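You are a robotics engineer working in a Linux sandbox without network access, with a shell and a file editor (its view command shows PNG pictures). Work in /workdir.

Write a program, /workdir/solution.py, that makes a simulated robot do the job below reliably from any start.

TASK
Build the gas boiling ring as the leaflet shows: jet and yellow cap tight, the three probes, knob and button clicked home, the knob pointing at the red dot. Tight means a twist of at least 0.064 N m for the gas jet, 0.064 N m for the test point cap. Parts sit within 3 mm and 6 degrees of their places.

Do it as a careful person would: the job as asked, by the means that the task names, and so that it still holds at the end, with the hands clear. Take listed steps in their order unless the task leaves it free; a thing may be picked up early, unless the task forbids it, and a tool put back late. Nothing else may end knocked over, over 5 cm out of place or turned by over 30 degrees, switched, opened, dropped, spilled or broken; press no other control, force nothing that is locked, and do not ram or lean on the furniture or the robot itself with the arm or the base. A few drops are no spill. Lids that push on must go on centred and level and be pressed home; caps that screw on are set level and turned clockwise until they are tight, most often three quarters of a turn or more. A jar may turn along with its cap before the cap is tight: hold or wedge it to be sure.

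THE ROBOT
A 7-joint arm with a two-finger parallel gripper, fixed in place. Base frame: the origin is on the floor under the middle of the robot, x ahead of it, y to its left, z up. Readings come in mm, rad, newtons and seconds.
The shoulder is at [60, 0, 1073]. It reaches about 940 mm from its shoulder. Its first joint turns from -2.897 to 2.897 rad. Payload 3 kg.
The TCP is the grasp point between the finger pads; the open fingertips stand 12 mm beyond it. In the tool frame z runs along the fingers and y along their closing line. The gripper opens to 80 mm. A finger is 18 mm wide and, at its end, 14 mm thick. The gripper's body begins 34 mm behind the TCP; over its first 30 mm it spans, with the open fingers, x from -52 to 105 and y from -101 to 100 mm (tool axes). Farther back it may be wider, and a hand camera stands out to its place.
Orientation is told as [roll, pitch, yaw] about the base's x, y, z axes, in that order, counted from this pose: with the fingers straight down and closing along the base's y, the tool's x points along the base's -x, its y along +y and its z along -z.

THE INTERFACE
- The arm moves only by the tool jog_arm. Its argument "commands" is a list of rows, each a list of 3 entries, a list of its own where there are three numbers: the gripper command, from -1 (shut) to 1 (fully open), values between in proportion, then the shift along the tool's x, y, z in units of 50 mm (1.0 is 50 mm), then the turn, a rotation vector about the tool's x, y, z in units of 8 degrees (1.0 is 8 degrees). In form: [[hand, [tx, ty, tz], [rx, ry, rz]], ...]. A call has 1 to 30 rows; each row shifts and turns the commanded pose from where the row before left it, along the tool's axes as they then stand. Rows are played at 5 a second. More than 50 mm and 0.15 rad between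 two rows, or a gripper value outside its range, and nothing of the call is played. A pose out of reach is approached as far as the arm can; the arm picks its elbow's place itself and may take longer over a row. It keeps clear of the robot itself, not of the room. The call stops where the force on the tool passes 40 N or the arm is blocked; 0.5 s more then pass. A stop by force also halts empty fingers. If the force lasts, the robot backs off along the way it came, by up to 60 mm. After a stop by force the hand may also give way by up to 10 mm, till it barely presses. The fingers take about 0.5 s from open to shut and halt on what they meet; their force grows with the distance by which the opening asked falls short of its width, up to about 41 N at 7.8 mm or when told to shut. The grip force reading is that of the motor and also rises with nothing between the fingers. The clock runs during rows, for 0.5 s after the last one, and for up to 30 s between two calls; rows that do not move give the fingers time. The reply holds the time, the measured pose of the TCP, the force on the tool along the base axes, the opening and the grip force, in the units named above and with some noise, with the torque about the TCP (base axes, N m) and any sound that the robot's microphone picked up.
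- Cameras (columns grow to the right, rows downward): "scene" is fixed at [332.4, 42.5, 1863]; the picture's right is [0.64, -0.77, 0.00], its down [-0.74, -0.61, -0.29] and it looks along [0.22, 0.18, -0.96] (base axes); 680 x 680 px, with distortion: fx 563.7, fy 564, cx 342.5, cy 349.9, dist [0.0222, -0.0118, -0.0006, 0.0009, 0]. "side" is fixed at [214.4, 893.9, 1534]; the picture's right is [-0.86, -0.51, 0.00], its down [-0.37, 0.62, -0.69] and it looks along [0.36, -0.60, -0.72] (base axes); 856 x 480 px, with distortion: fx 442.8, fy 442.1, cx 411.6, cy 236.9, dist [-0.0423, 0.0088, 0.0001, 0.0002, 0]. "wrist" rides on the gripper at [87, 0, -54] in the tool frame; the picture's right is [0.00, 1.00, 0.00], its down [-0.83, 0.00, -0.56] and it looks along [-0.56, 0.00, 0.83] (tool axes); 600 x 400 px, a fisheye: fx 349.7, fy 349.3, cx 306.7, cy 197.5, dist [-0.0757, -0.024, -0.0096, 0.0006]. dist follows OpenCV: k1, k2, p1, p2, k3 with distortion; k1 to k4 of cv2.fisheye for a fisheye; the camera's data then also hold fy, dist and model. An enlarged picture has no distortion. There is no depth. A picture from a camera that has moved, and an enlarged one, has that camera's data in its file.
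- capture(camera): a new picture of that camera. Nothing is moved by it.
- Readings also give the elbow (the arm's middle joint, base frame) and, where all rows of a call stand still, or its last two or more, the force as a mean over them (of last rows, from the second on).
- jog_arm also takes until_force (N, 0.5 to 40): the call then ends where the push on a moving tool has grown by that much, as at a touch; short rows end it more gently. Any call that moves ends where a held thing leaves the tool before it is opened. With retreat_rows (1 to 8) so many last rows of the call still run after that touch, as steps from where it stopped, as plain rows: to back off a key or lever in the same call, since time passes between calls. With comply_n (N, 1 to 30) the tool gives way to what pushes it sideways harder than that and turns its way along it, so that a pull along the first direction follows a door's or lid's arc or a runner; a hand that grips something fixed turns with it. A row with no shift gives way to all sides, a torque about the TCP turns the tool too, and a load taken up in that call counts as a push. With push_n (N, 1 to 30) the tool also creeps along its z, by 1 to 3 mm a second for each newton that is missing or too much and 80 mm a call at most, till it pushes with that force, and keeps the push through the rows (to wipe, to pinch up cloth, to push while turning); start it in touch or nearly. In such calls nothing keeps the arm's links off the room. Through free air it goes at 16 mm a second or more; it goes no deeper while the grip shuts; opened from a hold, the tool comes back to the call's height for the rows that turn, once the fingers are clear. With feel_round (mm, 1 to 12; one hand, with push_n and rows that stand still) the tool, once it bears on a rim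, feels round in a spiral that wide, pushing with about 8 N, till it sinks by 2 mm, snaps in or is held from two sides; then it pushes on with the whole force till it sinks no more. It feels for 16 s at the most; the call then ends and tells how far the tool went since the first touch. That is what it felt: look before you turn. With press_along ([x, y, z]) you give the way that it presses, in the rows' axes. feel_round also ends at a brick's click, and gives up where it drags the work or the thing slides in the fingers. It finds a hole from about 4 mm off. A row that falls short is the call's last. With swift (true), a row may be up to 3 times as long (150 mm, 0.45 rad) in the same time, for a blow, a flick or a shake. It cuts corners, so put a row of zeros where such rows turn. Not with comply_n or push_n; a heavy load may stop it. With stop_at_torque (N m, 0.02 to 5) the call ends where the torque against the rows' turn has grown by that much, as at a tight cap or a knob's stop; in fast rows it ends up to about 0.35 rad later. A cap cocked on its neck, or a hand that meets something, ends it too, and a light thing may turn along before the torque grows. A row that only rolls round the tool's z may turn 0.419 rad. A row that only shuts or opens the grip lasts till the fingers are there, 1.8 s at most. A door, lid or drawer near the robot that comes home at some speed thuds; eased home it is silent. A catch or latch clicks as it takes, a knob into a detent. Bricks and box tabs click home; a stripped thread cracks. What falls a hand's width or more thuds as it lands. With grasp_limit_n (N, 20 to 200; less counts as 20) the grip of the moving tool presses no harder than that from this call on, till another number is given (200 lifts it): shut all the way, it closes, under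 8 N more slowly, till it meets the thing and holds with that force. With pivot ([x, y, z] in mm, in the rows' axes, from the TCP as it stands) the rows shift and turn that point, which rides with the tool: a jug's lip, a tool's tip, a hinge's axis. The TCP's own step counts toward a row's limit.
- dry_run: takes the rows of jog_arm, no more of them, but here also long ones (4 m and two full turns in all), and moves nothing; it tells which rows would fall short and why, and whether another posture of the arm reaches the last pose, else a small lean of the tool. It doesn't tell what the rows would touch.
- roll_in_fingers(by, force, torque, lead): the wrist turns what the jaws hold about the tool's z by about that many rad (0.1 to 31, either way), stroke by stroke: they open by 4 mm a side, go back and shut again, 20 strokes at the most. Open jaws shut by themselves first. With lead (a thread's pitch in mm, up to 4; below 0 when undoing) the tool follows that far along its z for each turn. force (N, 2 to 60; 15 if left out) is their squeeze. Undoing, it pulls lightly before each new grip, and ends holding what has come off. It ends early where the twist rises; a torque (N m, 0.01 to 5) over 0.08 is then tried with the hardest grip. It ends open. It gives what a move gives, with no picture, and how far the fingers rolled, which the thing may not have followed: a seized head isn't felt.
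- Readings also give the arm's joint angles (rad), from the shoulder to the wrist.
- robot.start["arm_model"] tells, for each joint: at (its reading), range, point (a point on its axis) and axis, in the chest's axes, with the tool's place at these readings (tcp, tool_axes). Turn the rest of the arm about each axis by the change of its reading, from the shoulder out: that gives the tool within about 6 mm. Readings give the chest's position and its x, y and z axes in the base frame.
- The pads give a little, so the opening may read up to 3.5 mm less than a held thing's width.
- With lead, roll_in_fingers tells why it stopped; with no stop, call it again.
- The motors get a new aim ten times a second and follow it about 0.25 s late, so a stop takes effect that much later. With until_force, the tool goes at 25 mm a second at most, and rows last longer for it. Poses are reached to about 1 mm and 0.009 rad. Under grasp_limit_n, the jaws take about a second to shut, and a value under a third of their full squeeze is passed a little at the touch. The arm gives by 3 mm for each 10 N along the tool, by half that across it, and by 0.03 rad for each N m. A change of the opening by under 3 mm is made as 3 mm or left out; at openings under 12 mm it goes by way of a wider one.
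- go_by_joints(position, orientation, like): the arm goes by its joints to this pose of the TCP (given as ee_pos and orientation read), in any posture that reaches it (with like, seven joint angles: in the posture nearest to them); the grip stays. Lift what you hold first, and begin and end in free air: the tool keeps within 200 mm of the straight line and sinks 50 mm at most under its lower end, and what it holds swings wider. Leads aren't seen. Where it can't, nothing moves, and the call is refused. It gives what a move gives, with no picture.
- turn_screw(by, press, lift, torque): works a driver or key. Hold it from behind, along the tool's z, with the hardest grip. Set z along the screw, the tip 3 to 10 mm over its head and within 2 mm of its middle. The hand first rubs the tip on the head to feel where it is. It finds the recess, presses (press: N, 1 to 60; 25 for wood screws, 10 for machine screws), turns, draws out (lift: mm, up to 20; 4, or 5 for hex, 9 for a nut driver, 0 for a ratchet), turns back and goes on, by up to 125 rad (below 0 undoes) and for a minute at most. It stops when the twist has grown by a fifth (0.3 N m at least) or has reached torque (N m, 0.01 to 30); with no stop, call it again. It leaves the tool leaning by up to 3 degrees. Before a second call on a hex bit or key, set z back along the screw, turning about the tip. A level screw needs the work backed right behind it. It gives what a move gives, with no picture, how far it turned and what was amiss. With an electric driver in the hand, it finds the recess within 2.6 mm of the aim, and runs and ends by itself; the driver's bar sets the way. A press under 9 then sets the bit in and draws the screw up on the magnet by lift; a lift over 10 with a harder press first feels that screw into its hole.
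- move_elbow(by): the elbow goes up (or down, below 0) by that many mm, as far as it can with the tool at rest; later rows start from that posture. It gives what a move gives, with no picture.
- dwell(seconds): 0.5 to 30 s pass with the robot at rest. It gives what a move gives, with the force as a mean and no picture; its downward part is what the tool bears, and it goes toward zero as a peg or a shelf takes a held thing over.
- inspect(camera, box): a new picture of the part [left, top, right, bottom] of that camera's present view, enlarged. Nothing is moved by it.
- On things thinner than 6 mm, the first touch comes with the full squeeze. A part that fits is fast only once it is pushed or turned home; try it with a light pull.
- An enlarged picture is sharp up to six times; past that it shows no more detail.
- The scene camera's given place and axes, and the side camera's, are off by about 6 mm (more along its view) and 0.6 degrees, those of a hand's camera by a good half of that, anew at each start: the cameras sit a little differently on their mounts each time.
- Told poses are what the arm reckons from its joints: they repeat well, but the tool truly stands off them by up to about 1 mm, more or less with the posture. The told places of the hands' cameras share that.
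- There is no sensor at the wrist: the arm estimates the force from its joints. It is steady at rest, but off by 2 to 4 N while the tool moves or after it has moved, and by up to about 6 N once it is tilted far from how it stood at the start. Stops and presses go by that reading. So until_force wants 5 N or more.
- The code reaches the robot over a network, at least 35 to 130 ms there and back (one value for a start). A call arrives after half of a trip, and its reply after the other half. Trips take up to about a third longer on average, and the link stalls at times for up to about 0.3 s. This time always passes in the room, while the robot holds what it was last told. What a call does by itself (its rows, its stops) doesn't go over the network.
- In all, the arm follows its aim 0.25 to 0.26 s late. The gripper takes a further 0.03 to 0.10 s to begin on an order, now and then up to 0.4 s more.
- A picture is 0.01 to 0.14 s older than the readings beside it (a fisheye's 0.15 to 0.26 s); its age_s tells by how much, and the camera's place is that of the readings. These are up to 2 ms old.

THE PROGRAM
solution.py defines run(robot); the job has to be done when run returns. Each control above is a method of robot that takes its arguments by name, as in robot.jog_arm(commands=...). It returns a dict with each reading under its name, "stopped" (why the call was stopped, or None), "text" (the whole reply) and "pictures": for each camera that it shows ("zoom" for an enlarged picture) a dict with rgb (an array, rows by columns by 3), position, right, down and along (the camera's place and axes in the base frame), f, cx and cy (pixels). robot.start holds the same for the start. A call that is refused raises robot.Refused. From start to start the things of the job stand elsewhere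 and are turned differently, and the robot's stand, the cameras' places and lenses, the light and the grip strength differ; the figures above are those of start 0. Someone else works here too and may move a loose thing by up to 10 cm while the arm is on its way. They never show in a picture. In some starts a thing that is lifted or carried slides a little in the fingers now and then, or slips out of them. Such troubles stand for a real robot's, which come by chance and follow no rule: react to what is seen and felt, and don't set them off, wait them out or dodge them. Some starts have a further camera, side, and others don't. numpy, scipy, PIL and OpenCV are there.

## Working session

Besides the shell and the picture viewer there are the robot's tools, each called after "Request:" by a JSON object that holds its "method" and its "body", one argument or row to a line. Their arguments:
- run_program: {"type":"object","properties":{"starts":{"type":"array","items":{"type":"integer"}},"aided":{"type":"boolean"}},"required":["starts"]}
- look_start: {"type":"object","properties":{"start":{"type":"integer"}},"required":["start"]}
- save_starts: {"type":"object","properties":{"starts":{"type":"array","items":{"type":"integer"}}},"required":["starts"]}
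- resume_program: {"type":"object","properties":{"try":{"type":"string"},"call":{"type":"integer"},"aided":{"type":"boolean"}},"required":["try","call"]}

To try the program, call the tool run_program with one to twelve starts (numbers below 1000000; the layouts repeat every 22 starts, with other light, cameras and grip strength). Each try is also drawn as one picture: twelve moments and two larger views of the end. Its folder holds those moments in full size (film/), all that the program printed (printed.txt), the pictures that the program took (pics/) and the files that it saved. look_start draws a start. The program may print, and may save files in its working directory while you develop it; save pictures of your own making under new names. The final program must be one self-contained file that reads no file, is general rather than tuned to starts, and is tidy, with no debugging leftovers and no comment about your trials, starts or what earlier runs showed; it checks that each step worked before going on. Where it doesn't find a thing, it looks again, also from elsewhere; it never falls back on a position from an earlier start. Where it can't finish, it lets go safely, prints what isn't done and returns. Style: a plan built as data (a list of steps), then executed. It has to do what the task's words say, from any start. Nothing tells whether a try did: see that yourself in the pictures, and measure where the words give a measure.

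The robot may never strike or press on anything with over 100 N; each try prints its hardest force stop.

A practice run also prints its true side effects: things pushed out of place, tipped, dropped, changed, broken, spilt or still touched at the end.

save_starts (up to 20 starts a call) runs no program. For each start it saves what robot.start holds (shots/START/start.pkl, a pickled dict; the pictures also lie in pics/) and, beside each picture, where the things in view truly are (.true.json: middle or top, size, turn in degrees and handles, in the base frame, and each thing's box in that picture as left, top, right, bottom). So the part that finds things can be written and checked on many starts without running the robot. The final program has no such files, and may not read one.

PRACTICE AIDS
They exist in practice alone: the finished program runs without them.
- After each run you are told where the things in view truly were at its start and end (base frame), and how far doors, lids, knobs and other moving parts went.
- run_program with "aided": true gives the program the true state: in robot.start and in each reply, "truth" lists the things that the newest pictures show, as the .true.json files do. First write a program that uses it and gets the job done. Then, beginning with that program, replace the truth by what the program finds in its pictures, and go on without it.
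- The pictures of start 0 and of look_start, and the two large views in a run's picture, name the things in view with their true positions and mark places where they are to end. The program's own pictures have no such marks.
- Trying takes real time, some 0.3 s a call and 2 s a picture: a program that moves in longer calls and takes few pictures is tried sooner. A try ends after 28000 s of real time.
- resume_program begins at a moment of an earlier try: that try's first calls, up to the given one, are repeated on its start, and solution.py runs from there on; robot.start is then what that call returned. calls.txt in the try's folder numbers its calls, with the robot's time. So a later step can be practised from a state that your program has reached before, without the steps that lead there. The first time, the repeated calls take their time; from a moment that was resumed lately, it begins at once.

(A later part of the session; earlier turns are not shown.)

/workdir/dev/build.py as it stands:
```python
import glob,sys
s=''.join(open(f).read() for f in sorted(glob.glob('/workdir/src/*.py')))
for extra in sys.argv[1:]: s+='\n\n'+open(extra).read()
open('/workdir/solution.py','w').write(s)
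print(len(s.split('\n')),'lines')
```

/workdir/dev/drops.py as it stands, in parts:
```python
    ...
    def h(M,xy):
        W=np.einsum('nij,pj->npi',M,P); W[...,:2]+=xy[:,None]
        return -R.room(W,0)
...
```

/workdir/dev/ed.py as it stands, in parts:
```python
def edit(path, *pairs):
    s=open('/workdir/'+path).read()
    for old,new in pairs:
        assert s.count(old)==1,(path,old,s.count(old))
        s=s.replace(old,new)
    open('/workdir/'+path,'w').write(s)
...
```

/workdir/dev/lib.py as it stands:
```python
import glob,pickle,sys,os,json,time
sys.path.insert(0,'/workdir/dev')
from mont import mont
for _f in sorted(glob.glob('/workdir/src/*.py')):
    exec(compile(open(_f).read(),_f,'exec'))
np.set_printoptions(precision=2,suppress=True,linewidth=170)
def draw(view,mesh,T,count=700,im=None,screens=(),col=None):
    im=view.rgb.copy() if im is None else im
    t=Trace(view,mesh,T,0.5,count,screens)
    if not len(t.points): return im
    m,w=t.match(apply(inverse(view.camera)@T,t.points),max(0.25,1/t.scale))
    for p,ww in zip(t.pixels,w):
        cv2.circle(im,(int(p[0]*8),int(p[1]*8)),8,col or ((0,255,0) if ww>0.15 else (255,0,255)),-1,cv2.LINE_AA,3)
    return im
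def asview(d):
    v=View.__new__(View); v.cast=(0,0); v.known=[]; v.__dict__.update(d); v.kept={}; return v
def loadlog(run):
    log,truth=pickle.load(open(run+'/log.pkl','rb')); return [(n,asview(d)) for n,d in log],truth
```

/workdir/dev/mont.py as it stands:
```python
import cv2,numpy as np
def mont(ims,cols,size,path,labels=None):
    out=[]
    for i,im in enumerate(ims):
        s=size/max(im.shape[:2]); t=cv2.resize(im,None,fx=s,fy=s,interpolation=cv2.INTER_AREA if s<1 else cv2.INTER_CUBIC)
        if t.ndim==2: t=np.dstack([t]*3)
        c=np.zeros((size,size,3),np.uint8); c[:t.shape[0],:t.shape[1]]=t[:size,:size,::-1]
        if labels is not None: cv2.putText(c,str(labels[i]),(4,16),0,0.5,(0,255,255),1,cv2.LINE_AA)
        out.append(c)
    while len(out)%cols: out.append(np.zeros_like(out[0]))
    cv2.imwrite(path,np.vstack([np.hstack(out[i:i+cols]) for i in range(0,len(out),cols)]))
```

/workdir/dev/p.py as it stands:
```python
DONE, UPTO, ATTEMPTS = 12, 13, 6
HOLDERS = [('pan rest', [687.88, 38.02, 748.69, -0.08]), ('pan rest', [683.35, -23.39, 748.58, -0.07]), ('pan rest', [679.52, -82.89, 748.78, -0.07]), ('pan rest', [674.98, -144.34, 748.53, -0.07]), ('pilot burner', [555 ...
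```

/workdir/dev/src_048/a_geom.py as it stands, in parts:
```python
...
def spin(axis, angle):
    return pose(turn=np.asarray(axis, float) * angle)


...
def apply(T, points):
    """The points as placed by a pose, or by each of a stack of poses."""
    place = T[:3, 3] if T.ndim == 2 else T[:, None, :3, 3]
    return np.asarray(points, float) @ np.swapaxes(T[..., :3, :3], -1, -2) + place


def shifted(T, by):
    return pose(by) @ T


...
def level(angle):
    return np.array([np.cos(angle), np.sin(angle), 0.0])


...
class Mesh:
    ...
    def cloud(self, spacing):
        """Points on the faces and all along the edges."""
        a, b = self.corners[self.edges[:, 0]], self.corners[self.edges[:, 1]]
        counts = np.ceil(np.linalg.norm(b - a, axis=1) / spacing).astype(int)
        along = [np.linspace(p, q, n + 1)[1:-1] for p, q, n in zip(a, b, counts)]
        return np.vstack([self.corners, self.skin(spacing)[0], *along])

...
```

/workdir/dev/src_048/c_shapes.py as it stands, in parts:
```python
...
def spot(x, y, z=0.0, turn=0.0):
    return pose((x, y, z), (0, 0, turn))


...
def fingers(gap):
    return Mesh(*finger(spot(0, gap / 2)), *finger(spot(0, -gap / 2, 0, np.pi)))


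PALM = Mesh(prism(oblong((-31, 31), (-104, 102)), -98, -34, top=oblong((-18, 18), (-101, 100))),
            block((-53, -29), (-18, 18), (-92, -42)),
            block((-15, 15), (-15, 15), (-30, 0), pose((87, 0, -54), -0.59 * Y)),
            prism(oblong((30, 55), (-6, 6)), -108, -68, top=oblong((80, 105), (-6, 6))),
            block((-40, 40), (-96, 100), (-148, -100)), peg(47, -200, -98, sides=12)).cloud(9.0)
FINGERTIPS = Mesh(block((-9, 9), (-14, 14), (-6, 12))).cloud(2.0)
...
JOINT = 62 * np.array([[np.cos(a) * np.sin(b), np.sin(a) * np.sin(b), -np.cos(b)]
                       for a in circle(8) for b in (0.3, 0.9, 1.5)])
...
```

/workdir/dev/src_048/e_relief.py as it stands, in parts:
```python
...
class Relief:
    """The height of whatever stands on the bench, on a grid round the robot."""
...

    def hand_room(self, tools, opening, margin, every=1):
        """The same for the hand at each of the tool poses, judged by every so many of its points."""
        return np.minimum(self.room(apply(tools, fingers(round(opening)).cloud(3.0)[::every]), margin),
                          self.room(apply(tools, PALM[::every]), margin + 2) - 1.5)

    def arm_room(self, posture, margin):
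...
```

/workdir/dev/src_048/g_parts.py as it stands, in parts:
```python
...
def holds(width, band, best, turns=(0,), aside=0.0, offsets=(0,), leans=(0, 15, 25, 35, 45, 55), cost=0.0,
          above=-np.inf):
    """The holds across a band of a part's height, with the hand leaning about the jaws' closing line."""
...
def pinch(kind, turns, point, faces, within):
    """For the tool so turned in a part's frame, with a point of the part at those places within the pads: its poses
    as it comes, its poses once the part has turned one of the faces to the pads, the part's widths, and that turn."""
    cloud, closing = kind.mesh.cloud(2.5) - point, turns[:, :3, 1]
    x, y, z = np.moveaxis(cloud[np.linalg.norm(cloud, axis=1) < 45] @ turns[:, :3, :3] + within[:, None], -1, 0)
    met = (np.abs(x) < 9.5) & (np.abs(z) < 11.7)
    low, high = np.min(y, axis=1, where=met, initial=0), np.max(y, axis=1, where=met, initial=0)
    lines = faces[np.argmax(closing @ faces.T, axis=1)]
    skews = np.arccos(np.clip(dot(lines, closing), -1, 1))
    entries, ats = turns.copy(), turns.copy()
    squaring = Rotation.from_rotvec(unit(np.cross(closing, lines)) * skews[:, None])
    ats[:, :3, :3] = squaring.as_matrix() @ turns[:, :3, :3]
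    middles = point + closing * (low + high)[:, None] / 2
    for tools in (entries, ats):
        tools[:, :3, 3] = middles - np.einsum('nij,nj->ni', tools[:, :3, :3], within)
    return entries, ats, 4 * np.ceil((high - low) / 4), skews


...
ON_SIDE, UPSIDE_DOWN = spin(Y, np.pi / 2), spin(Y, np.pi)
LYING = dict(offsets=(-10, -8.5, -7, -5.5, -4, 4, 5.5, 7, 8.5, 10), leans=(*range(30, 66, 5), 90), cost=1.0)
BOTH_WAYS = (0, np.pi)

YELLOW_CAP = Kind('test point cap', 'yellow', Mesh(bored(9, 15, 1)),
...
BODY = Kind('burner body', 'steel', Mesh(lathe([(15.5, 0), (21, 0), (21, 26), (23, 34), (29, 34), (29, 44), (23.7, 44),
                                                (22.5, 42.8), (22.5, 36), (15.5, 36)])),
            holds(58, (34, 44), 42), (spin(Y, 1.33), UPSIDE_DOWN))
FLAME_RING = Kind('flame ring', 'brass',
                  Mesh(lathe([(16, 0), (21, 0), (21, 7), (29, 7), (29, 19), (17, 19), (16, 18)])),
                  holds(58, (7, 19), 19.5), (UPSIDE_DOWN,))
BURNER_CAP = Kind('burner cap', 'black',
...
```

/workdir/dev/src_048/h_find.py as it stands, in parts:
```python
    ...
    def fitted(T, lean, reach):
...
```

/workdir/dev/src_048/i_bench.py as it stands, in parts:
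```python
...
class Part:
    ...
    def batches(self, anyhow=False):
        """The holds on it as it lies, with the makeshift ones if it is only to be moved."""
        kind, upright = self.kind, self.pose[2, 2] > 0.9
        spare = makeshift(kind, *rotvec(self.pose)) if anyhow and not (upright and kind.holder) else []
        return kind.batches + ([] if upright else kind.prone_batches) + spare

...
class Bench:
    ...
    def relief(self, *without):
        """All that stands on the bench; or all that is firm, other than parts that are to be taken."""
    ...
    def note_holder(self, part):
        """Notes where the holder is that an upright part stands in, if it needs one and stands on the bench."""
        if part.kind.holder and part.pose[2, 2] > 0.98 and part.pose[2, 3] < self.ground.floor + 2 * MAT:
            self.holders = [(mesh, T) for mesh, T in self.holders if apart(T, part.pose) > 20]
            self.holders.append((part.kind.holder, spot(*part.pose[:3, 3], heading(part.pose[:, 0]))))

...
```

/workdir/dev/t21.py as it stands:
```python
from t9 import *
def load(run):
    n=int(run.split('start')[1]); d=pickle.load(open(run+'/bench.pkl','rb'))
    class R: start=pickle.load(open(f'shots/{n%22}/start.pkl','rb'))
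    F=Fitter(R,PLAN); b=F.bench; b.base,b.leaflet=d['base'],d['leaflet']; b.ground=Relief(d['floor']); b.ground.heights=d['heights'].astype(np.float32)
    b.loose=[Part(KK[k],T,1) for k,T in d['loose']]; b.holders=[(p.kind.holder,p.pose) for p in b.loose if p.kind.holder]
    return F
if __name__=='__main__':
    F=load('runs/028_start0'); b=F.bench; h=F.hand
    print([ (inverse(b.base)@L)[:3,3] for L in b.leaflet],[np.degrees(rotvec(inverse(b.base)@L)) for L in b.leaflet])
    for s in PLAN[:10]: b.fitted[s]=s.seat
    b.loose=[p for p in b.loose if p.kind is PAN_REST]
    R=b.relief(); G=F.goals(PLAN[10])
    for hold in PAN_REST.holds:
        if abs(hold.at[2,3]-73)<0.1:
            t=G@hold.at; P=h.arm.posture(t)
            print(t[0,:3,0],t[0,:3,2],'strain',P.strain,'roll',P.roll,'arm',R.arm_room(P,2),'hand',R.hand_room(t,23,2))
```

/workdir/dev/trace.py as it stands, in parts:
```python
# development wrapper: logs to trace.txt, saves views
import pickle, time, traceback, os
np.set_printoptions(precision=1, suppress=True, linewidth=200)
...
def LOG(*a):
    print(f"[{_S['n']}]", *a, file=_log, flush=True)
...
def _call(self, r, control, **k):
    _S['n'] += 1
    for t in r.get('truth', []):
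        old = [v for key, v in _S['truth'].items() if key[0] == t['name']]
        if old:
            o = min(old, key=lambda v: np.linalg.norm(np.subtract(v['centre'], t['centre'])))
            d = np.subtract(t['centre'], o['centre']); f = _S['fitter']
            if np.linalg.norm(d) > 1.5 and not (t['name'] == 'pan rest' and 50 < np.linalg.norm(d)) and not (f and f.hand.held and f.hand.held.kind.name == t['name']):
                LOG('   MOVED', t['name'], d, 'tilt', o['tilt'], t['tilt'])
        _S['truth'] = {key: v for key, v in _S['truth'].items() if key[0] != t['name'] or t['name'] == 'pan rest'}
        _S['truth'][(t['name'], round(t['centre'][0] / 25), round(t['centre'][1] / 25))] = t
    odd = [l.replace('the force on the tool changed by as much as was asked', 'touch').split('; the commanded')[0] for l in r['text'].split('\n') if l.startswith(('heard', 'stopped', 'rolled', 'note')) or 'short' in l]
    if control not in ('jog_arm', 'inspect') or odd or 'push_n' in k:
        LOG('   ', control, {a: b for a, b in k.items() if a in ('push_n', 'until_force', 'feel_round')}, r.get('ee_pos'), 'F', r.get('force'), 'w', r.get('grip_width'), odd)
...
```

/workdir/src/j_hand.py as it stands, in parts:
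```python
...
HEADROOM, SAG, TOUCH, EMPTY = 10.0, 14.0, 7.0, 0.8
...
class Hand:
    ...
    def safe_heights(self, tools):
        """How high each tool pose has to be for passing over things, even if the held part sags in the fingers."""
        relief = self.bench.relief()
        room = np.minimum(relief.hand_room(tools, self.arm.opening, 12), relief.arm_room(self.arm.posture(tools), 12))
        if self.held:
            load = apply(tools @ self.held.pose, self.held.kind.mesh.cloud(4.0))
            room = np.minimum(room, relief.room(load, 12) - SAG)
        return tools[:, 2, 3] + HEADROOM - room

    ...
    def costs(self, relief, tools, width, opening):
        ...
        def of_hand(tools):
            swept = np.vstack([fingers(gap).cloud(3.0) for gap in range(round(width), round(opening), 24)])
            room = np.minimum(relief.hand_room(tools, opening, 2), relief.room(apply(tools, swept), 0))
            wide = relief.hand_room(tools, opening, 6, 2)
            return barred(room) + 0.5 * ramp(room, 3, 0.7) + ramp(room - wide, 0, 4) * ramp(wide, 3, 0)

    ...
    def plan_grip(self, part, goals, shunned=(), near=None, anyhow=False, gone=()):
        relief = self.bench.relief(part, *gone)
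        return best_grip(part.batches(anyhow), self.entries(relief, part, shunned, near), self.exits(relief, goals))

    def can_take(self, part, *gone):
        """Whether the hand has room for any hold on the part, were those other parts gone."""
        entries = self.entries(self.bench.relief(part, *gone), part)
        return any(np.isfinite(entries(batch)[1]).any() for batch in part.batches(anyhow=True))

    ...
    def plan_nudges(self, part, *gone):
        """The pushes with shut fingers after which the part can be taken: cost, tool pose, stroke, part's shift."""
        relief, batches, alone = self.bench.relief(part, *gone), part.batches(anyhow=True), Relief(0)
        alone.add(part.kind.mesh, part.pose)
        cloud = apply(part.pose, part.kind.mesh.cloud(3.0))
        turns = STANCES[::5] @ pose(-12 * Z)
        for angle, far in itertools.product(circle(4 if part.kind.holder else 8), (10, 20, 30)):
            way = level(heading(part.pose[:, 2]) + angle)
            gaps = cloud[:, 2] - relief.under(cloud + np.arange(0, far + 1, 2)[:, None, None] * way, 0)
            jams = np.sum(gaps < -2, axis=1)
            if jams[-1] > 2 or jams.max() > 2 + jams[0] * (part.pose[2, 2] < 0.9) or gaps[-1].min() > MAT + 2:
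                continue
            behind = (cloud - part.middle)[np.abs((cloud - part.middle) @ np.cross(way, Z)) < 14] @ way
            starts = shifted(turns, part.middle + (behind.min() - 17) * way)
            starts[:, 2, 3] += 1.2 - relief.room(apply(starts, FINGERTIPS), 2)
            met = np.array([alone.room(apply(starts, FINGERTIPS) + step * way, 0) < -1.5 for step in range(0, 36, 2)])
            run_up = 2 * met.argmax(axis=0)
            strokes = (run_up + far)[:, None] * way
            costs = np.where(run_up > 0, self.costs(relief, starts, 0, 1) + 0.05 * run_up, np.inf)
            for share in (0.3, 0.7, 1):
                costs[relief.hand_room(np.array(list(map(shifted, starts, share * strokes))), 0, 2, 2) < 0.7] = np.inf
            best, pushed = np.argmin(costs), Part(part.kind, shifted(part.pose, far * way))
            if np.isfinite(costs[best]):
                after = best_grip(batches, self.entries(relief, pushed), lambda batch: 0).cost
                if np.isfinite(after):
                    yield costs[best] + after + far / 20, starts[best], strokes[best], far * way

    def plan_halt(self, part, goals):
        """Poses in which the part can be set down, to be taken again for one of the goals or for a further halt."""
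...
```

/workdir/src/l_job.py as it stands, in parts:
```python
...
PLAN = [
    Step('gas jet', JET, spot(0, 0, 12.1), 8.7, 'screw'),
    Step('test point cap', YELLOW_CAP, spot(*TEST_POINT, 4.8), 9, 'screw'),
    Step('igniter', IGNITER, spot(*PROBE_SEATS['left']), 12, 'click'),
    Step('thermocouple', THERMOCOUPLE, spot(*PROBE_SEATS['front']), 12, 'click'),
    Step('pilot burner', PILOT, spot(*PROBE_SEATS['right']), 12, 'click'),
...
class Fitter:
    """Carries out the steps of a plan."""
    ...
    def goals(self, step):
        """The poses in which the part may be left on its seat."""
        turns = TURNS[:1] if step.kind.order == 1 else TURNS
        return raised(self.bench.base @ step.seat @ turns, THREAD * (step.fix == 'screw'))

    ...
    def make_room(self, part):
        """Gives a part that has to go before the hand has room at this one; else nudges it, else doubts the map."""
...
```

```bash
cd /workdir && cat dev/drops.py | head -50; cat > dev/t62.py <<'E'
from lib import *
import resource,pickle
class R:
    start=pickle.load(open(sorted(glob.glob('shots/*/start.pkl'))[0],'rb'))
    class Refused(Exception): pass
def mem(): return resource.getrusage(resource.RUSAGE_SELF).ru_maxrss//1024
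KINDS={k.name:k for k in list(globals().values()) if isinstance(k,Kind)}
def setup(run,done):
    F=Fitter(R,PLAN); b=F.bench; d=pickle.load(open(run+'/bench.pkl','rb'))
    b.base,b.leaflet=d['base'],d['leaflet']; b.ground=Relief(d['floor']); b.ground.heights[:]=d['heights']
    b.loose=[Part(KINDS[n],T,0.6) for n,T in d['loose']]
    for p in b.loose: b.note_holder(p)
    for s in PLAN[:done]:
        b.loose.remove(next(p for p in b.loose if p.kind is s.kind)); b.fitted[s]=s.seat
    return F
if __name__=='__main__':
    F=setup('runs/052_start84',6); b,h=F.bench,F.hand; s=PLAN[6]
    p=next(p for p in b.loose if p.kind is BODY); p.pose=shifted(p.pose,np.array([955.1,69.1,762])-p.middle)
    def T(name,f):
        t=time.time(); r=f(); print(name,f'{time.time()-t:.1f}s',mem(),'MB',r if not isinstance(r,np.ndarray) else r[0],flush=True); return r
    print(mem())
    T('grip',lambda:h.plan_grip(p,F.goals(s)).cost)
    T('batches',lambda:(len(p.batches(True)),sum(map(len,p.batches(True)))))
    if T('can_take',lambda:h.can_take(p)):
        T('halt',lambda:h.plan_halt(p,F.goals(s)))
    else: T('room',lambda:F.make_room(p))
E
OMP_NUM_THREADS=1 timeout 570 python dev/t62.py 2>&1 | tail -20
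```

```text
# offline: plausible fallen poses on the height map, and whether the planner has a way to take them
from t21 import *
from multiprocessing import Pool
def settle(kind,R,place,rng):
    P=kind.mesh.cloud(3.0); P=P[rng.permutation(len(P))[:500]]; P=np.vstack([P,kind.mesh.corners[::max(1,len(kind.mesh.corners)//100)]])
    c=kind.mesh.core(400).mean(axis=0) if kind is PAN_REST else kind.mesh.middle; P=P-c
    Q=Rotation.from_rotvec(level(rng.uniform(0,7))*rng.uniform(0.2,1.9 if kind.mesh.size<45 or kind.holder or kind is BODY else 0.7))*Rotation.from_rotvec(Z*rng.uniform(0,7))
    xy=np.array(place[:2]); 
    def h(M,xy):
        W=np.einsum('nij,pj->npi',M,P); W[...,:2]+=xy[:,None]
        return -R.room(W,0)
    z=h(Q.as_matrix()[None],xy[None])[0]
    for it in range(260):
        s=10**rng.uniform(-1.2,0,(32,1)); d=rng.normal(0,2.5,(32,2))*s; Qs=Rotation.from_rotvec(rng.normal(0,0.1,(32,3))*s)*Q
        zs=h(Qs.as_matrix(),xy+d); e=zs+0.15*np.linalg.norm(d,axis=1)+1e3*(zs<z-6); i=np.argmin(e)
        if e[i]<z: z,xy,Q=zs[i],xy+d[i],Qs[i]
    return pose((*xy,z),Q.as_matrix())@pose(-c)
def scene(run,index):
    F=load(run); b=F.bench; F.scout.plate=b.base[2,3]; first=None
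    for s in PLAN[:index+1]:
        p=min((p for p in b.loose if p.kind is s.kind),key=lambda p:apart(p.pose,b.base)); b.loose.remove(p)
        if s is not PLAN[index]: b.fitted[s]=s.seat
    return F,p
RUNS=sorted(r for r in glob.glob('runs/04[0134]_start*'))
def case(seed):
    rng=np.random.default_rng(seed); index=rng.choice([0,1,2,4,5,6,6,7,8,9,10,11,12,9,10,11,12,13,14,15])
    F,p=scene(RUNS[rng.integers(len(RUNS))],index); b=F.bench; s=PLAN[index]
    a,z=p.middle,F.seated(s).middle
    for _ in range(20):
        place=a+(z-a)*rng.uniform(0,1)+rng.normal(0,20,3)
        if (place-b.place(0,0))@(b.place(0,1)-b.place(0,0))>-150: break
    part=Part(s.kind,settle(s.kind,b.relief(),place,rng),0.5); b.loose.append(part)
    return F,s,part
def judge(seed):
    F,s,part=case(seed); h=F.hand; t0=time.time(); b=F.bench
    if h.can_take(part): r='take'
    else:
        near=sorted([o for o in b.loose+[x for x in b.built() if x.kind is PAN_REST] if o is not part],key=lambda o:np.linalg.norm(o.middle-part.middle))[:8]
        r='others' if h.can_take(part,*near) else 'nudge' if h.can_nudge(part,*near) else 'STUCK'
    return seed,s.kind.name,r,apply(inverse(b.base),part.middle),np.degrees(angle_between(part.pose[:3,2],Z)),time.time()-t0
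if __name__=='__main__':
    cv2.setNumThreads(1)
    seeds=range(int(sys.argv[1]),int(sys.argv[2])) if len(sys.argv)==3 else map(int,sys.argv[1].split(','))
    with Pool(2) as pool: out=pool.map(judge,list(seeds),1)
    import collections
    for k in sorted({o[1] for o in out}): print(k,dict(collections.Counter(o[2] for o in out if o[1]==k)),f'{max(o[5] for o in out if o[1]==k):.0f}s')
    for o in out:
        if o[2]=='STUCK': print(o[0],o[1],o[3].round(),f'{o[4]:.0f}')
116
grip 0.6s 192 MB 7.447941206591324
batches 2.3s 391 MB (47, 6945)
can_take 0.1s 391 MB True
halt 0.9s 391 MB [[  1.     0.     0.   761.96]
 [  0.     1.     0.   -41.45]
 [  0.     0.     1.   747.  ]
 [  0.     0.     0.     1.  ]]
```

```bash
cd /workdir && cat > dev/t63.py <<'E'
from t62 import *
F=setup('runs/052_start84',6); b,h=F.bench,F.hand; s=PLAN[6]
p=next(p for p in b.loose if p.kind is BODY)
def T(name,f):
    t=time.time()
    try: r=f()
    except Hitch as e: r=str(e)
    print(name,f'{time.time()-t:.1f}s',mem(),'MB',r if not isinstance(r,np.ndarray) else r[0][:3,2:].T.ravel(),flush=True); return r
for yaw in map(float,sys.argv[2].split(',')):
    p.pose=spot(float(sys.argv[1]),69.1,740,yaw)
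    print('yaw',yaw)
    c=T('grip',lambda:h.plan_grip(p,F.goals(s)).cost)
    if np.isinf(c):
        if T('can_take',lambda:h.can_take(p)): T('halt',lambda:h.plan_halt(p,F.goals(s)))
        else: T('room',lambda:F.make_room(p))
E
OMP_NUM_THREADS=1 timeout 570 python dev/t63.py 955.1 0,0.04,0.08,0.12,0.16,0.2,0.24 2>&1 | tail -40; python - <<'E'
import sys; sys.path.insert(0,'/workdir/dev')
from lib import *
print(len(fingers(74).cloud(3.0)),len(PALM),len(JOINT))
E
```

```text
yaw 0.0
grip 0.5s 192 MB inf
can_take 2.6s 396 MB False
room 7.2s 396 MB the hand has no room to take the burner body
yaw 0.04
grip 0.4s 396 MB inf
can_take 2.5s 407 MB False
room 8.2s 407 MB the hand has no room to take the burner body
yaw 0.08
grip 0.4s 407 MB 7.569680574693751
yaw 0.12
grip 0.4s 407 MB inf
can_take 2.8s 416 MB False
room 7.7s 416 MB the hand has no room to take the burner body
yaw 0.16
grip 0.4s 416 MB inf
can_take 2.6s 421 MB False
room 7.4s 421 MB the hand has no room to take the burner body
yaw 0.2
grip 0.4s 421 MB inf
can_take 2.8s 424 MB False
room 8.7s 424 MB the hand has no room to take the burner body
yaw 0.24
grip 0.5s 424 MB inf
can_take 2.7s 428 MB False
room 8.2s 428 MB the hand has no room to take the burner body
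1586 2744 24
```

```bash
cd /workdir && cat > dev/t64.py <<'E'
from t62 import *
for i in (0,1,5,6,7,8,13,14,15):
    F=setup('runs/052_start84',i); b,h=F.bench,F.hand; s=PLAN[i]
    p=next(p for p in b.loose if p.kind is s.kind); b.loose=[p]; out=[]
    for yaw in (0,0.13):
        def ok(D,direct):
            p.pose=spot(*(F.arm.shoulder+D*level(0.25))[:2],740,yaw)
            return np.isfinite(h.plan_grip(p,F.goals(s)).cost) if direct else h.can_take(p)
        for direct in (1,0):
            lo,hi=700,1000
            while hi-lo>2:
                m=(lo+hi)/2
                lo,hi=(m,hi) if ok(m,direct) else (lo,m)
            out.append(round(lo))
    print(s.name,out,mem(),flush=True)
E
OMP_NUM_THREADS=1 timeout 570 python dev/t64.py 2>&1 | tail -20; sed -n 1,30p src/a_geom.py; sed -n 158,200p src/a_geom.py; sed -n 10,30p src/c_shapes.py
```

```text
gas jet [893, 893, 896, 896] 232
test point cap [897, 897, 896, 896] 261
spill ring [914, 914, 913, 913] 284
burner body [897, 897, 897, 897] 456
flame ring [890, 890, 889, 890] 456
burner cap [888, 889, 886, 889] 456
knob bezel [879, 886, 879, 886] 456
gas knob [812, 893, 802, 893] 456
spark button [897, 897, 896, 896] 456
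"""Builds the gas boiling ring as its leaflet shows."""
import contextlib
import functools
import itertools
from dataclasses import dataclass

import cv2
import numpy as np
from scipy import ndimage
from scipy.spatial.transform import Rotation

# ---------------------------------------------------------------- poses (4 x 4, mm)

X, Y, Z = np.eye(3)


def unit(v):
    v = np.asarray(v, float)
    return v / (np.linalg.norm(v, axis=-1, keepdims=True) + 1e-12)


def pose(place=(0, 0, 0), turn=(0, 0, 0)):
    """A pose from a place and a rotation vector or matrix."""
    T = np.eye(4)
    turn = np.asarray(turn, float)
    T[:3, :3] = turn if turn.ndim == 2 else cv2.Rodrigues(turn)[0]
    T[:3, 3] = place
    return T


        bend = np.sum(sides[:, 0] * sides[:, 1], axis=1)
        bent = bend < 0.9999
        self.edges, self.sides, self.sharp = np.array(list(edges))[bent], sides[bent], bend[bent] < 0.87
        low, high = self.corners.min(axis=0), self.corners.max(axis=0)
        self.middle, self.size = (low + high) / 2, float(np.max(high - low))

    @functools.cache
    def skin(self, spacing):
        """Points strewn evenly over the faces, and the faces' normals there."""
        a, b, c = np.swapaxes(self.corners[self.triangles], 0, 1)
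        ends = np.cumsum(np.linalg.norm(np.cross(b - a, c - a), axis=1) / 2)
        which = np.searchsorted(ends, np.arange(0, ends[-1], spacing ** 2))
        u, v = (np.arange(len(which))[:, None] * [0.7548777, 0.5698403] % 1).T[:, :, None]
        u, v = np.where(u + v > 1, 1 - u, u), np.where(u + v > 1, 1 - v, v)
        return a[which] + u * (b - a)[which] + v * (c - a)[which], self.facing[which]

    @functools.cache
    def core(self, count):
        """So many points just under the faces."""
        points, normals = self.skin(self.size / 40)
        return (points - normals)[np.linspace(0, len(points) - 1, count).astype(int)]

    @functools.cache
    def cloud(self, spacing):
        """Points on the faces and all along the edges."""
        a, b = self.corners[self.edges[:, 0]], self.corners[self.edges[:, 1]]
        counts = np.ceil(np.linalg.norm(b - a, axis=1) / spacing).astype(int)
        along = [np.linspace(p, q, n + 1)[1:-1] for p, q, n in zip(a, b, counts)]
        return np.vstack([self.corners, self.skin(spacing)[0], *along])

    def hides(self, eye, points):
        """Which of the points lie behind the solids, seen from the eye."""
        corners = self.corners[self.triangles] - eye
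        front = np.sum(corners[:, 0] * self.facing, axis=1) < -1e-6
        corners, facing, rays = corners[front], self.facing[front], points - eye
        hidden = np.zeros(len(points), bool)
        if not len(points) or not len(corners):
            return hidden
        walls = np.cross(corners, np.roll(corners, -1, axis=1)).astype(np.float32)
        i, j = np.nonzero((rays.astype(np.float32) @ walls[:, 0].T <= 0)
                          & (rays.astype(np.float32) @ walls[:, 1].T <= 0))
        keep = np.sum(rays[i] * walls[j, 2], axis=1) <= 0
        i, j = i[keep], j[keep]
    pad = [(-8.8, -5.5), (8.8, -5.5), (8.8, 9.7), (5.4, 11.7), (-5.4, 11.7), (-8.8, 9.7)]
    flat = at @ spin(X, np.pi / 2)
    return [prism(pad, -9.4, 0, flat), prism(pad, -14.4, -9.4, flat),
            prism(oblong((-10.7, 10.7), (20.5, 25.6)), -27.5, -5.9, at, oblong((-9, 9), (8.2, 16))),
            block((-10.7, 10.7), (12, 26), (-36, -27.5), at)]


@functools.cache
def fingers(gap):
    return Mesh(*finger(spot(0, gap / 2)), *finger(spot(0, -gap / 2, 0, np.pi)))


PALM = Mesh(prism(oblong((-31, 31), (-104, 102)), -98, -34, top=oblong((-18, 18), (-101, 100))),
            block((-53, -29), (-18, 18), (-92, -42)),
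            block((-15, 15), (-15, 15), (-30, 0), pose((87, 0, -54), -0.59 * Y)),
            prism(oblong((30, 55), (-6, 6)), -108, -68, top=oblong((80, 105), (-6, 6))),
            block((-40, 40), (-96, 100), (-148, -100)), peg(47, -200, -98, sides=12)).cloud(9.0)
FINGERTIPS = Mesh(block((-9, 9), (-14, 14), (-6, 12))).cloud(2.0)
PALM_FACE = Mesh(block((-53, 18), (-101, 100), (-36, -34)))
JOINT = 62 * np.array([[np.cos(a) * np.sin(b), np.sin(a) * np.sin(b), -np.cos(b)]
                       for a in circle(8) for b in (0.3, 0.9, 1.5)])
```

```bash
cd /workdir && python - <<'E'
import sys; sys.path.insert(0,'dev')
from ed import edit
edit('src/e_relief.py',
('''    def hand_room(self, tools, opening, margin, every=1):
        """The same for the hand at each of the tool poses, judged by every so many of its points."""
        return np.minimum(self.room(apply(tools, fingers(round(opening)).cloud(3.0)[::every]), margin),
                          self.room(apply(tools, PALM[::every]), margin + 2) - 1.5)
''','''    def room_at(self, poses, points, margin):
        """The same for one set of points at each of the poses."""
        groups = np.array_split(poses, len(poses) * len(points) // 100000 + 1)
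        return np.concatenate([self.room(apply(group, points), margin) for group in groups])

    def hand_room(self, tools, opening, margin, every=1):
        """The same for the hand at each of the tool poses, judged by every so many of its points."""
        return np.minimum(self.room_at(tools, fingers(round(opening)).cloud(3.0)[::every], margin),
                          self.room_at(tools, PALM[::every], margin + 2) - 1.5)
'''))
edit('src/j_hand.py',
("""            load = apply(tools @ self.held.pose, self.held.kind.mesh.cloud(4.0))
            room = np.minimum(room, relief.room(load, 12) - SAG)
""","""            room = np.minimum(room, relief.room_at(tools @ self.held.pose, self.held.kind.mesh.cloud(4.0), 12) - SAG)
"""),
("relief.room(apply(tools, swept), 0))","relief.room_at(tools, swept, 0))"),
("relief.room(apply(starts, FINGERTIPS), 2)","relief.room_at(starts, FINGERTIPS, 2)"))
edit('src/g_parts.py',
("""    x, y, z = np.moveaxis(cloud[np.linalg.norm(cloud, axis=1) < 45] @ turns[:, :3, :3] + within[:, None], -1, 0)
    met = (np.abs(x) < 9.5) & (np.abs(z) < 11.7)
""","""    cloud = cloud[np.linalg.norm(cloud, axis=1) < 45].astype(np.float32)
    x, y, z = (np.float32(turns[:, :3, axis]) @ cloud.T + np.float32(within[:, [axis]]) for axis in range(3))
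    met = (np.abs(x) < 9.5) & (np.abs(z) < 11.7)
"""),
("""BOTH_WAYS = (0, np.pi)
""","""AT_ARMS_LENGTH = dict(offsets=(-11, -8, -4, 4, 8, 11), leans=(42, 50), cost=2.0)
BOTH_WAYS = (0, np.pi)
"""),
("            holds(58, (34, 44), 42), (spin(Y, 1.33), UPSIDE_DOWN))","            holds(58, (34, 44), 42) + holds(58, (34, 44), 42, **AT_ARMS_LENGTH), (spin(Y, 1.33), UPSIDE_DOWN))"),
("                  holds(58, (7, 19), 19.5), (UPSIDE_DOWN,))","                  holds(58, (7, 19), 19.5) + holds(58, (7, 19), 19.5, **AT_ARMS_LENGTH), (UPSIDE_DOWN,))"),
)
edit('dev/trace.py',
("    _S['n'] += 1\n","    _S['n'] += 1\n    m = resource.getrusage(0).ru_maxrss // 1024\n    if m > _S.get('mem', 0) + 15: _S['mem'] = m; LOG('MEMORY', m)\n"),
("import pickle, time, traceback, os","import pickle, time, traceback, os, resource"))
E
awk 'length>120' src/*.py; OMP_NUM_THREADS=1 timeout 570 python dev/t64.py 2>&1 | tail -20;  OMP_NUM_THREADS=1 timeout 570 python dev/t63.py 955.1 0,0.04,0.12,0.2 2>&1 | tail; grep -n "apply(" src/h_find.py src/i_bench.py | cut -c1-160
```

```text
gas jet [893, 893, 896, 896] 197
test point cap [897, 897, 896, 896] 229
spill ring [914, 914, 913, 913] 243
burner body [907, 907, 905, 905] 295
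flame ring [897, 898, 895, 897] 295
burner cap [888, 889, 886, 889] 295
knob bezel [879, 886, 879, 886] 295
gas knob [812, 893, 802, 893] 295
spark button [897, 897, 896, 896] 295
yaw 0.0
grip 0.7s 169 MB 8.31925790259711
yaw 0.04
grip 0.6s 169 MB 8.325165805093661
yaw 0.12
grip 0.7s 169 MB 8.619590391436063
yaw 0.2
grip 0.7s 169 MB 8.534824876279306
src/h_find.py:59:    frame = pose(apply(T, mesh.middle)) if frame is None else frame
src/h_find.py:66:        return [apply(inverse(trace.view.camera) @ placed(values), trace.points) for trace in traces]
src/h_find.py:79:    middle = apply(T, mesh.middle)
src/h_find.py:80:    hull = cv2.convexHull(view.project(apply(T, mesh.corners)).astype(np.float32))[:, 0]
src/h_find.py:90:    return 4 * np.maximum(mesh.skin(mesh.size / 40)[1] @ unit(apply(inverse(T), view.eye) - mesh.middle), 0).mean()
src/h_find.py:97:    grain = view.grain(step * view.scale(apply(poses[0], shape(poses[0]).middle)) * 0.6, colour)
src/h_find.py:108:        points, tangents = mesh.along(*mesh.outline(apply(inverse(T), view.eye), spacing)[:2])
src/h_find.py:109:        seen = apply(to_camera @ T, points)
src/h_find.py:110:        way = unit(view.flatten(apply(to_camera @ T, points + 0.1 * tangents)) - view.flatten(seen)) @ [1, 1j]
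src/h_find.py:112:        painted = swept(paint(view, colour), apply(to_camera @ T, mesh.core(30))).mean(axis=1)
src/h_find.py:115:            spills = swept(paint(view, colour), apply(to_camera, halo(view, mesh, T))).mean(axis=1)
src/h_find.py:125:    points = apply(T, mesh.core(300))
src/h_find.py:132:    drop = np.min(apply(turn, kind.mesh.corners - kind.mesh.middle)[:, 2])
src/h_find.py:172:    edge = ramp(trace.match(apply(inverse(view.camera) @ T, trace.points), max(0.5, 1 / trace.scale))[1], 0.05, 0.25)
src/h_find.py:189:               key=lambda T: sum(view.sample(view.project(apply(T, line))).sum() for view in views))
src/h_find.py:207:            frame, spread = pose(apply(T, mesh.middle), view.camera[:3, :3]), [1, 1, 0.1, 0.01, 0.01, 0.01]
src/h_find.py:210:        scores = match * [ramp(each.sees(apply(T, mesh.core(60)), screens).mean(), 0.2, 0.8) for each in views]
src/h_find.py:213:        scores *= ramp(ground.buries(apply(T, mesh.core(60))), 0.6, 0.2)
src/h_find.py:214:        borne = T[2, 2] > 0.85 or ground.bears(apply(T, mesh.cloud(4.0)), apply(T, mesh.middle))
src/h_find.py:227:        middle = apply(T, kind.mesh.middle)
src/h_find.py:228:        sunk = ground.lowest(middle, 0.5 * size + 12) - apply(T, kind.mesh.corners)[:, 2].min()
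src/h_find.py:241:        middle, prone = apply(best[1], kind.mesh.middle), kind is PAN_REST and best[1][2, 2] < 0.95
src/i_bench.py:16:        return apply(self.pose, self.kind.mesh.middle)
src/i_bench.py:26:        ours, theirs = (apply(part.pose, part.kind.mesh.skin(part.kind.mesh.size / 14)[0]) for part in (self, other))
src/i_bench.py:62:            return [apply(inverse(trace.view.told @ mount) @ (T if mesh is BASE else trace.view.tool), trace.points)
src/i_bench.py:83:    plate = apply(base, [(x, y, 0) for x in range(-100, 101, 8) for y in range(-150, 101, 8)])
src/i_bench.py:104:        origin = apply(to_camera, (Relief.CORNER, Relief.CORNER, height))
src/i_bench.py:158:    middle = apply(T, kind.mesh.middle)
src/i_bench.py:179:        marks = [(score * promise(view, kind, T, ground), apply(T, kind.mesh.middle), view) for view in views
src/i_bench.py:236:        middle = apply(inverse(self.base), part.middle)
src/i_bench.py:252:        ground, foot = self.ground, apply(part.pose, part.kind.mesh.corners)[:, 2].min()
src/i_bench.py:286:        middle = apply(self.base, (0, -24, -PLATE))
```

```bash
cd /workdir && cat dev/mkp.py dev/res.py; sed -n 93,122p src/h_find.py
```

```text
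# writes dev/p.py for a resume: run DONE UPTO ATTEMPTS
import sys,pickle,numpy as np
d=pickle.load(open(sys.argv[1]+'/bench.pkl','rb'))
H=[(k,[round(float(x),2) for x in (*T[:3,3],np.arctan2(T[1,0],T[0,0]))]) for k,T in d['loose'] if k in('pan rest','igniter','thermocouple','pilot burner')]
open('/workdir/dev/p.py','w').write(f"DONE, UPTO, ATTEMPTS = {sys.argv[2]}, {sys.argv[3]}, {sys.argv[4]}\nHOLDERS = {H}\n")
# resume: the first DONE steps count as fitted, and only UPTO steps are done
def _run(robot):
    robot.start = {**robot.start, **robot.dwell(seconds=0.5), 'pictures': robot.capture(camera='wrist')['pictures']}
    fitter = Fitter(robot, PLAN)
    fitter.bench.fitted = {s: s.seat for s in PLAN[:DONE]}
    fitter.bench.holders = [(REST_HOLDER if k == 'pan rest' else PROBE_HOLDER, spot(*v)) for k, v in globals().get('HOLDERS', [])]
    built = fitter.bench.built
    fitter.bench.built = lambda: built() if fitter.bench.base is not None else []
    if fitter.prepare():
        while fitter.left() and PLAN.index(fitter.left()[0]) < UPTO and fitter.perform(fitter.left()[0]): pass
        fitter.withdraw()
    print('left', [s.name for s in fitter.left()])
def search(view, shape, poses, radius, step, colour='clear', share=0.5):
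    """Slides the shape in each pose over the level; gives (score, pose) at the best place of each, best first."""
    marks = np.linspace(-radius, radius, 2 * round(radius / step) + 1)
    shifts = np.stack(np.meshgrid(marks, marks, 0), axis=-1).reshape(-1, 3)
    grain = view.grain(step * view.scale(apply(poses[0], shape(poses[0]).middle)) * 0.6, colour)
    to_camera, found = inverse(view.camera), []
    slides = (shifts @ to_camera[:3, :3].T).astype(np.float32)[:, None]

    def swept(picture, points):
        pixels = view.flatten(points.astype(np.float32) + slides).astype(np.float32)
        return cv2.remap(picture, pixels, None, cv2.INTER_LINEAR)

    for T in poses:
        mesh = shape(T)
        spacing = mesh.size / (14 if mesh.size < 150 else 22)
        points, tangents = mesh.along(*mesh.outline(apply(inverse(T), view.eye), spacing)[:2])
        seen = apply(to_camera @ T, points)
        way = unit(view.flatten(apply(to_camera @ T, points + 0.1 * tangents)) - view.flatten(seen)) @ [1, 1j]
        edges = (swept(grain, seen).view(np.complex64)[..., 0] @ -np.conj(way ** 2)).real / (len(points) + 8)
        painted = swept(paint(view, colour), apply(to_camera @ T, mesh.core(30))).mean(axis=1)
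        scores = (edges + 0.08) * ramp(painted, 0, 1.4 * share)
        if colour in VIVID:
            spills = swept(paint(view, colour), apply(to_camera, halo(view, mesh, T))).mean(axis=1)
            scores *= painted * (1 - spills) ** 2
        elif colour == 'black':
            scores *= painted * np.sqrt(expanse(view, mesh, T))
        found.append((scores.max(), shifted(T, shifts[np.argmax(scores)])))
    return sorted(found, key=lambda pair: -pair[0])
```

```bash
cd /workdir && python dev/mkp.py runs/052_start84 6 8 16 && python dev/build.py dev/trace.py dev/res.py dev/p.py && python -c "import solution"
```

```text
2525 lines
```

Request:
{"method": "resume_program", "body": {
  "try": "052_start84",
  "call": 265
}}

```text
start 84: the program ran to its end; ended at 904 s after 92 calls; force stops 0; side effects: none; picture: runs/053_start84/film.png
truly, at the start (base frame, mm): gas boiling ring middle [598.0, -258.0, 788.0], turned -135.0 degrees; spill ring middle [843.0, -72.0, 757.0], turned -135.0 degrees; burner body middle [909.0, 110.0, 762.0], turned -57.0 degrees; flame ring middle [694.0, 92.0, 754.0], turned 41.0 degrees; burner cap middle [597.0, -26.0, 753.0], turned -141.0 degrees; pan rest middle [505.0, -469.0, 787.0], turned -45.0 degrees; pan rest middle [462.0, -512.0, 787.0], turned -45.0 degrees; pan rest middle [420.0, -554.0, 787.0], turned -45.0 degrees; pan rest middle [377.0, -596.0, 787.0], turned -45.0 degrees; knob bezel middle [375.0, -273.0, 750.0], turned -27.0 degrees; gas jet middle [337.0, -605.0, 755.0], turned 136.0 degrees; igniter middle [392.0, -442.0, 774.0], turned -135.0 degrees; thermocouple middle [354.0, -481.0, 776.0], turned -135.0 degrees; pilot burner middle [431.0, -403.0, 773.0], turned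 -135.0 degrees; gas knob middle [332.0, -406.0, 762.0], turned 82.0 degrees; spark button middle [297.0, -460.0, 756.0], turned -135.0 degrees
truly, at the end (base frame, mm): gas boiling ring middle [597.0, -258.0, 788.0], turned -135.0 degrees; spill ring middle [608.0, -269.0, 819.0], turned -41.0 degrees; burner body middle [607.0, -269.0, 832.0], turned 142.0 degrees; flame ring middle [608.0, -269.0, 856.0], turned -79.0 degrees; burner cap middle [597.0, -26.0, 753.0], turned -141.0 degrees; pan rest middle [505.0, -469.0, 787.0], turned -45.0 degrees; pan rest middle [462.0, -512.0, 787.0], turned -45.0 degrees; pan rest middle [420.0, -554.0, 787.0], turned -45.0 degrees; pan rest middle [377.0, -596.0, 787.0], turned -45.0 degrees; knob bezel middle [375.0, -273.0, 750.0], turned -27.0 degrees; gas jet middle [607.0, -269.0, 832.0], turned 137.0 degrees; igniter middle [639.0, -238.0, 837.0], turned -48.0 degrees; thermocouple middle [576.0, -238.0, 838.0], turned -72.0 degrees; pilot burner middle [576.0, -300.0, 835.0], turned -38.0 degrees; gas knob middle [332.0, -406.0, 762.0], turned 82.0 degrees; spark button middle [297.0, -460.0, 756.0], turned -135.0 degrees
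left ['burner cap', 'pan rest 1', 'pan rest 2', 'pan rest 3', 'pan rest 4', 'knob bezel', 'gas knob', 'spark button']
```

```bash
cd /workdir && grep -E "MEMORY|burner body|plan|grasp|gauge|HITCH|HALT|lower|reach" runs/053_start84/trace.txt | cut -c1-170 | head -50; echo; grep -n -B3 -A45 "STEP" runs/052_start85/trace.txt | head -0; sed -n '/refine gas jet/,/STEP gas jet/p' runs/052_start85/trace.txt | cut -c1-190 | head -90
```

```text
[1] MEMORY 142
[4] MEMORY 200
[6] MEMORY 240
[28]       burner body 0.52 at [954.7  68.3 761.1] tilt 1
[29] MEMORY 361
[32]   refine burner body True 0.71 at [955.1  68.  761.8] tilt 1
[32]   plan cost 8.3 at [-3.9  1.  45. ] hold lean 42 tool x [ 0.7 -0.   0.7] z [ 0.7 -0.  -0.7]
[35]   refine burner body True 0.45 at [955.7  67.8 761.2] tilt 1
[35]   plan cost 8.6 at [-3.5  2.  46.5] hold lean 42 tool x [ 0.7 -0.   0.7] z [ 0.7 -0.  -0.7]
[40]   lower -0.2 [-0.8  0.1] F [2.4, -0.2, 2.8]
[41]   grasp 57.6/58 gap 16 skew 0.0 [-27.7   0.1  37.2]
[46]   gauge [ 1.  -0.2 -0.6] [ 0.4 -0.   0.4] 0.59 0.62 n10 at [ 607.6 -269.5  888.7] tilt 1
[51]   lower 0.2 [0.4 0.1] F [-3.2, -2.7, 1.5]
[52]   gauge [-0.  -0.1  0. ] [ 0.2 -0.   0.2] 0.57 0.59 n10 at [ 607.4 -269.5  848.8] tilt 0
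[56]   lower 2.6 [ 0.7 -0.2] F [-1.9, -2.3, 5.3]
[59]   seat burner body [ 0.2 -0.  -0. ] [ 0.4 -0.2 -2.9] 0.64
[59] STEP burner body True clock 851 real 868
[61]   plan cost 1.0 at [ 0.  0. 21.] hold lean 0 tool x [ 0.7 -0.7  0.2] z [ 0.2 -0.2 -1. ]
[64]   plan cost 1.0 at [ 0.  0. 21.] hold lean 0 tool x [ 0.7 -0.7  0.2] z [ 0.2 -0.2 -1. ]
[69]   lower 0.0 [-0.4 -0.3] F [-0.2, 0.3, 2.7]
[70]   grasp 57.6/58 gap 16 skew 0.0 [ 0.2 -0.5 21.1]
[74]   gauge [-0.7  0.3 -0.5] [ 0.2 -0.1 -0. ] 0.57 0.57 n10 at [ 606.3 -269.5  889.6] tilt 0
[79]   lower -0.2 [-0.2 -0.8] F [-1.4, -2.3, 0.2]
[80]   gauge [-0.1  0.   0.1] [-0.  -0.1 -0. ] 0.55 0.58 n10 at [ 607.  -269.2  867.9] tilt 0
[84]   lower 2.2 [ 1. -0.] F [-2.4, -2.2, 4.9]

[31]   refine gas jet True 0.63 at [ 757.3 -248.   747.8] tilt 90
[31]   plan none
[31]   HALT [601.4 149.4 818.5] [-0. -1.  0.]
[31]   plan cost 13.3 at [-7.  0. 12.] hold lean 90 tool x [ 0.3 -1.  -0. ] z [ 0.  0. -1.]
[34]   refine gas jet False 0.63 at [ 757.3 -248.   747.8] tilt 90
[36]   refine gas jet True 0.62 at [ 757.  -247.8  747.3] tilt 90
[36]   plan cost 13.4 at [-7.  0. 12.] hold lean 90 tool x [ 0.3 -1.  -0. ] z [-0. -0. -1.]
[41]   lower -0.0 [0.2 0.5] F [1.2, 1.9, 2.5]
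[42]   grasp 15.8/16 gap 16 skew 0.0 [-11.6   0.5   7.2]
[50]   lower 0.6 [ 0.1 -0. ] F [0.1, 0.3, 2.9]
[54]   refine gas jet True 0.62 at [603.2 138.8 818. ] tilt 90
[54]   plan cost 4.8 at [-7.  0. 12.] hold lean 30 tool x [-0.  -0.5 -0.9] z [ 0.   0.9 -0.5]
[57]   refine gas jet True 0.50 at [603.3 144.3 818. ] tilt 91
[57]   plan cost 4.8 at [-7.  0. 12.] hold lean 30 tool x [ 0.  -0.5 -0.9] z [ 0.   0.9 -0.5]
[62]   lower 0.3 [ 0.3 -0.3] F [0.8, 0.0, -1.3]
[63]   grasp 16.2/16 gap 16 skew 0.0 [ 0.   0.2 14.2]
[66]   gauge [ 2.3 -0.4 -3.8] [-0.   0.4 -0. ] 0.16 0.43 n30 at [628.2 229.2 871. ] tilt 1
[66]      base 0.57 [ 0.4 -0.3 -0. ]
[71]   lower -0.1 [-0.2 -0.6] F [1.4, 0.9, -0.2]
[72]   gauge [ 0.4 -0.  -0.2] [0. 0. 0.] 0.50 0.50 n30 at [627.4 227.  846. ] tilt 0
[72]      base 0.57 [ 0.   0.3 -0.3]
[75]     jog_arm {'until_force': 7.0} [626.3, 235.1, 837.1] F [0.8, 2.4, 0.1] w 16.2 ['stopped in row 4: touch']
[75]   lower 9.8 [ 0.4 -0.3] F [0.8, 2.4, 0.1]
[76]     jog_arm {'push_n': 8, 'feel_round': 4} [624.3, 233.8, 837.3] F [3.2, 2.8, -0.1] w 16.2 ['stopped in row 12: it sank and bears again, or is held from two sides']
[76] HITCH the gas jet stays 8.0 mm over its seat
[77]   RECOVERED True
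[79]   gauge [-0.   0.   0.1] [-0.1 -0.  -0. ] 0.46 0.47 n30 at [532.1 233.9 843.9] tilt 0
[81]   gauge [-0.2 -0.   0.1] [ 0. -0.  0.] 0.42 0.42 n30 at [627.5 227.9 865.4] tilt 0
[81]      base 0.56 [-0.6 -0.2 -0.2]
[86]   lower -0.2 [ 0.5 -0.7] F [2.0, 2.6, -0.5]
[87]   gauge [-0.  0.  0.] [-0.  0. -0.] 0.50 0.51 n30 at [627.6 227.2 845.3] tilt 0
[87]      base 0.56 [ 0.1 -0.  -0.1]
[90]     jog_arm {'until_force': 7.0} [628.6, 234.9, 837.2] F [1.8, 2.1, 1.7] w 16.2 ['stopped in row 5: touch']
[90]   lower 9.5 [-0.7  0. ] F [1.8, 2.1, 1.7]
[91]     jog_arm {'push_n': 8, 'feel_round': 4} [627.5, 234.2, 837.3] F [3.3, 3.0, 0.3] w 16.2 ['stopped in row 12: it sank and bears again, or is held from two sides']
[91] HITCH the gas jet stays 7.6 mm over its seat
[92]   RECOVERED True
[94]   gauge [ 0.3 -0.1 -0.2] [ 0.1 -0.   0.1] 0.43 0.43 n30 at [627.4 228.1 865.7] tilt 0
[94]      base 0.54 [ 0.6  0.3 -0.1]
[99]   lower -0.4 [0.2 0.3] F [1.3, 2.1, -0.4]
[100]   gauge [ 0.2  0.  -0.1] [-0. -0. -0.] 0.52 0.52 n30 at [628.  228.5 845.4] tilt 0
[100]      base 0.57 [ 0.1 -0.   0.1]
[103]     jog_arm {'until_force': 7.0} [622.4, 233.5, 837.0] F [1.4, 2.8, -1.0] w 16.2 ['stopped in row 5: touch']
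[103]   lower 9.7 [-0.2 -0.2] F [1.4, 2.8, -1.0]
[104]     jog_arm {'push_n': 8, 'feel_round': 4} [622.9, 232.7, 837.2] F [0.2, 2.1, -1.4] w 16.2 ['stopped in row 12: it sank and bears again, or is held from two sides']
[104] HITCH the gas jet stays 7.9 mm over its seat
[105]   RECOVERED True
[111]     jog_arm {'until_force': 7.0} [601.4, 142.0, 825.4] F [0.6, -0.3, 0.3] w 16.2 ['stopped in row 4: touch']
[111]   lower 1.3 [-0.2 -0. ] F [0.6, -0.3, 0.3]
[112]   REVIEWED ['gas jet', 'test point cap', 'igniter']
[115]   refine gas jet True 0.63 at [602.9 139.3 818. ] tilt 90
[115]   plan cost 5.2 at [-7.  0. 15.] hold lean 30 tool x [ 0.  -0.5 -0.9] z [ 0.   0.9 -0.5]
[118]   refine gas jet True 0.47 at [602.5 140.6 818. ] tilt 90
[118]   plan cost 5.4 at [-7.   0.  16.5] hold lean 30 tool x [-0.  -0.5 -0.9] z [ 0.   0.9 -0.5]
[123]   lower 0.4 [ 0.  -0.2] F [1.7, -0.3, -1.1]
[124]   grasp 15.8/16 gap 16 skew 0.0 [-2.1  0.  18.2]
[127]   gauge [ 0.  -0.2 -0.5] [-0.4  0.  -0.2] 0.39 0.40 n30 at [628.6 228.1 866.4] tilt 1
[127]      base 0.56 [-0.4 -0.5 -0.3]
[132]   lower -0.2 [ 0.4 -0.2] F [1.7, 2.7, 0.2]
[133]   gauge [0.1 0.  0. ] [-0.2  0.  -0.1] 0.48 0.49 n30 at [627.8 227.4 845.2] tilt 1
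[133]      base 0.56 [ 0.1  0.2 -0.2]
[136]     jog_arm {'until_force': 7.0} [628.5, 235.1, 841.3] F [2.6, 1.3, 1.7] w 15.8 ['stopped in row 6: touch']
[136]   lower 5.2 [-1.   0.3] F [2.6, 1.3, 1.7]
[136]   offered [0.2 1.  3.2]
[141]      base 0.52 [-0.2  0.5 -0.2]
[146]   lower 0.1 [0.1 0. ] F [1.0, -0.5, 0.9]
[147]     roll_in_fingers {} [626.7, 227.8, 835.8] F [1.8, 2.6, 0.4] w 24.4 ['stopped: the twist at the wrist rose to the torque asked for']
[148]     roll_in_fingers {} [626.2, 228.0, 835.8] F [0.1, 1.7, 0.1] w 24.4 ['stopped: the twist at the wrist rose to the torque asked for']
[150]      base 0.45 [ 0.1 -0.3 -0.1]
[150]   seat gas jet [-0.1 -0.  -0.3] [-0.2  0.  46.7] 0.47
[150] STEP gas jet True clock 429 real 1366
```

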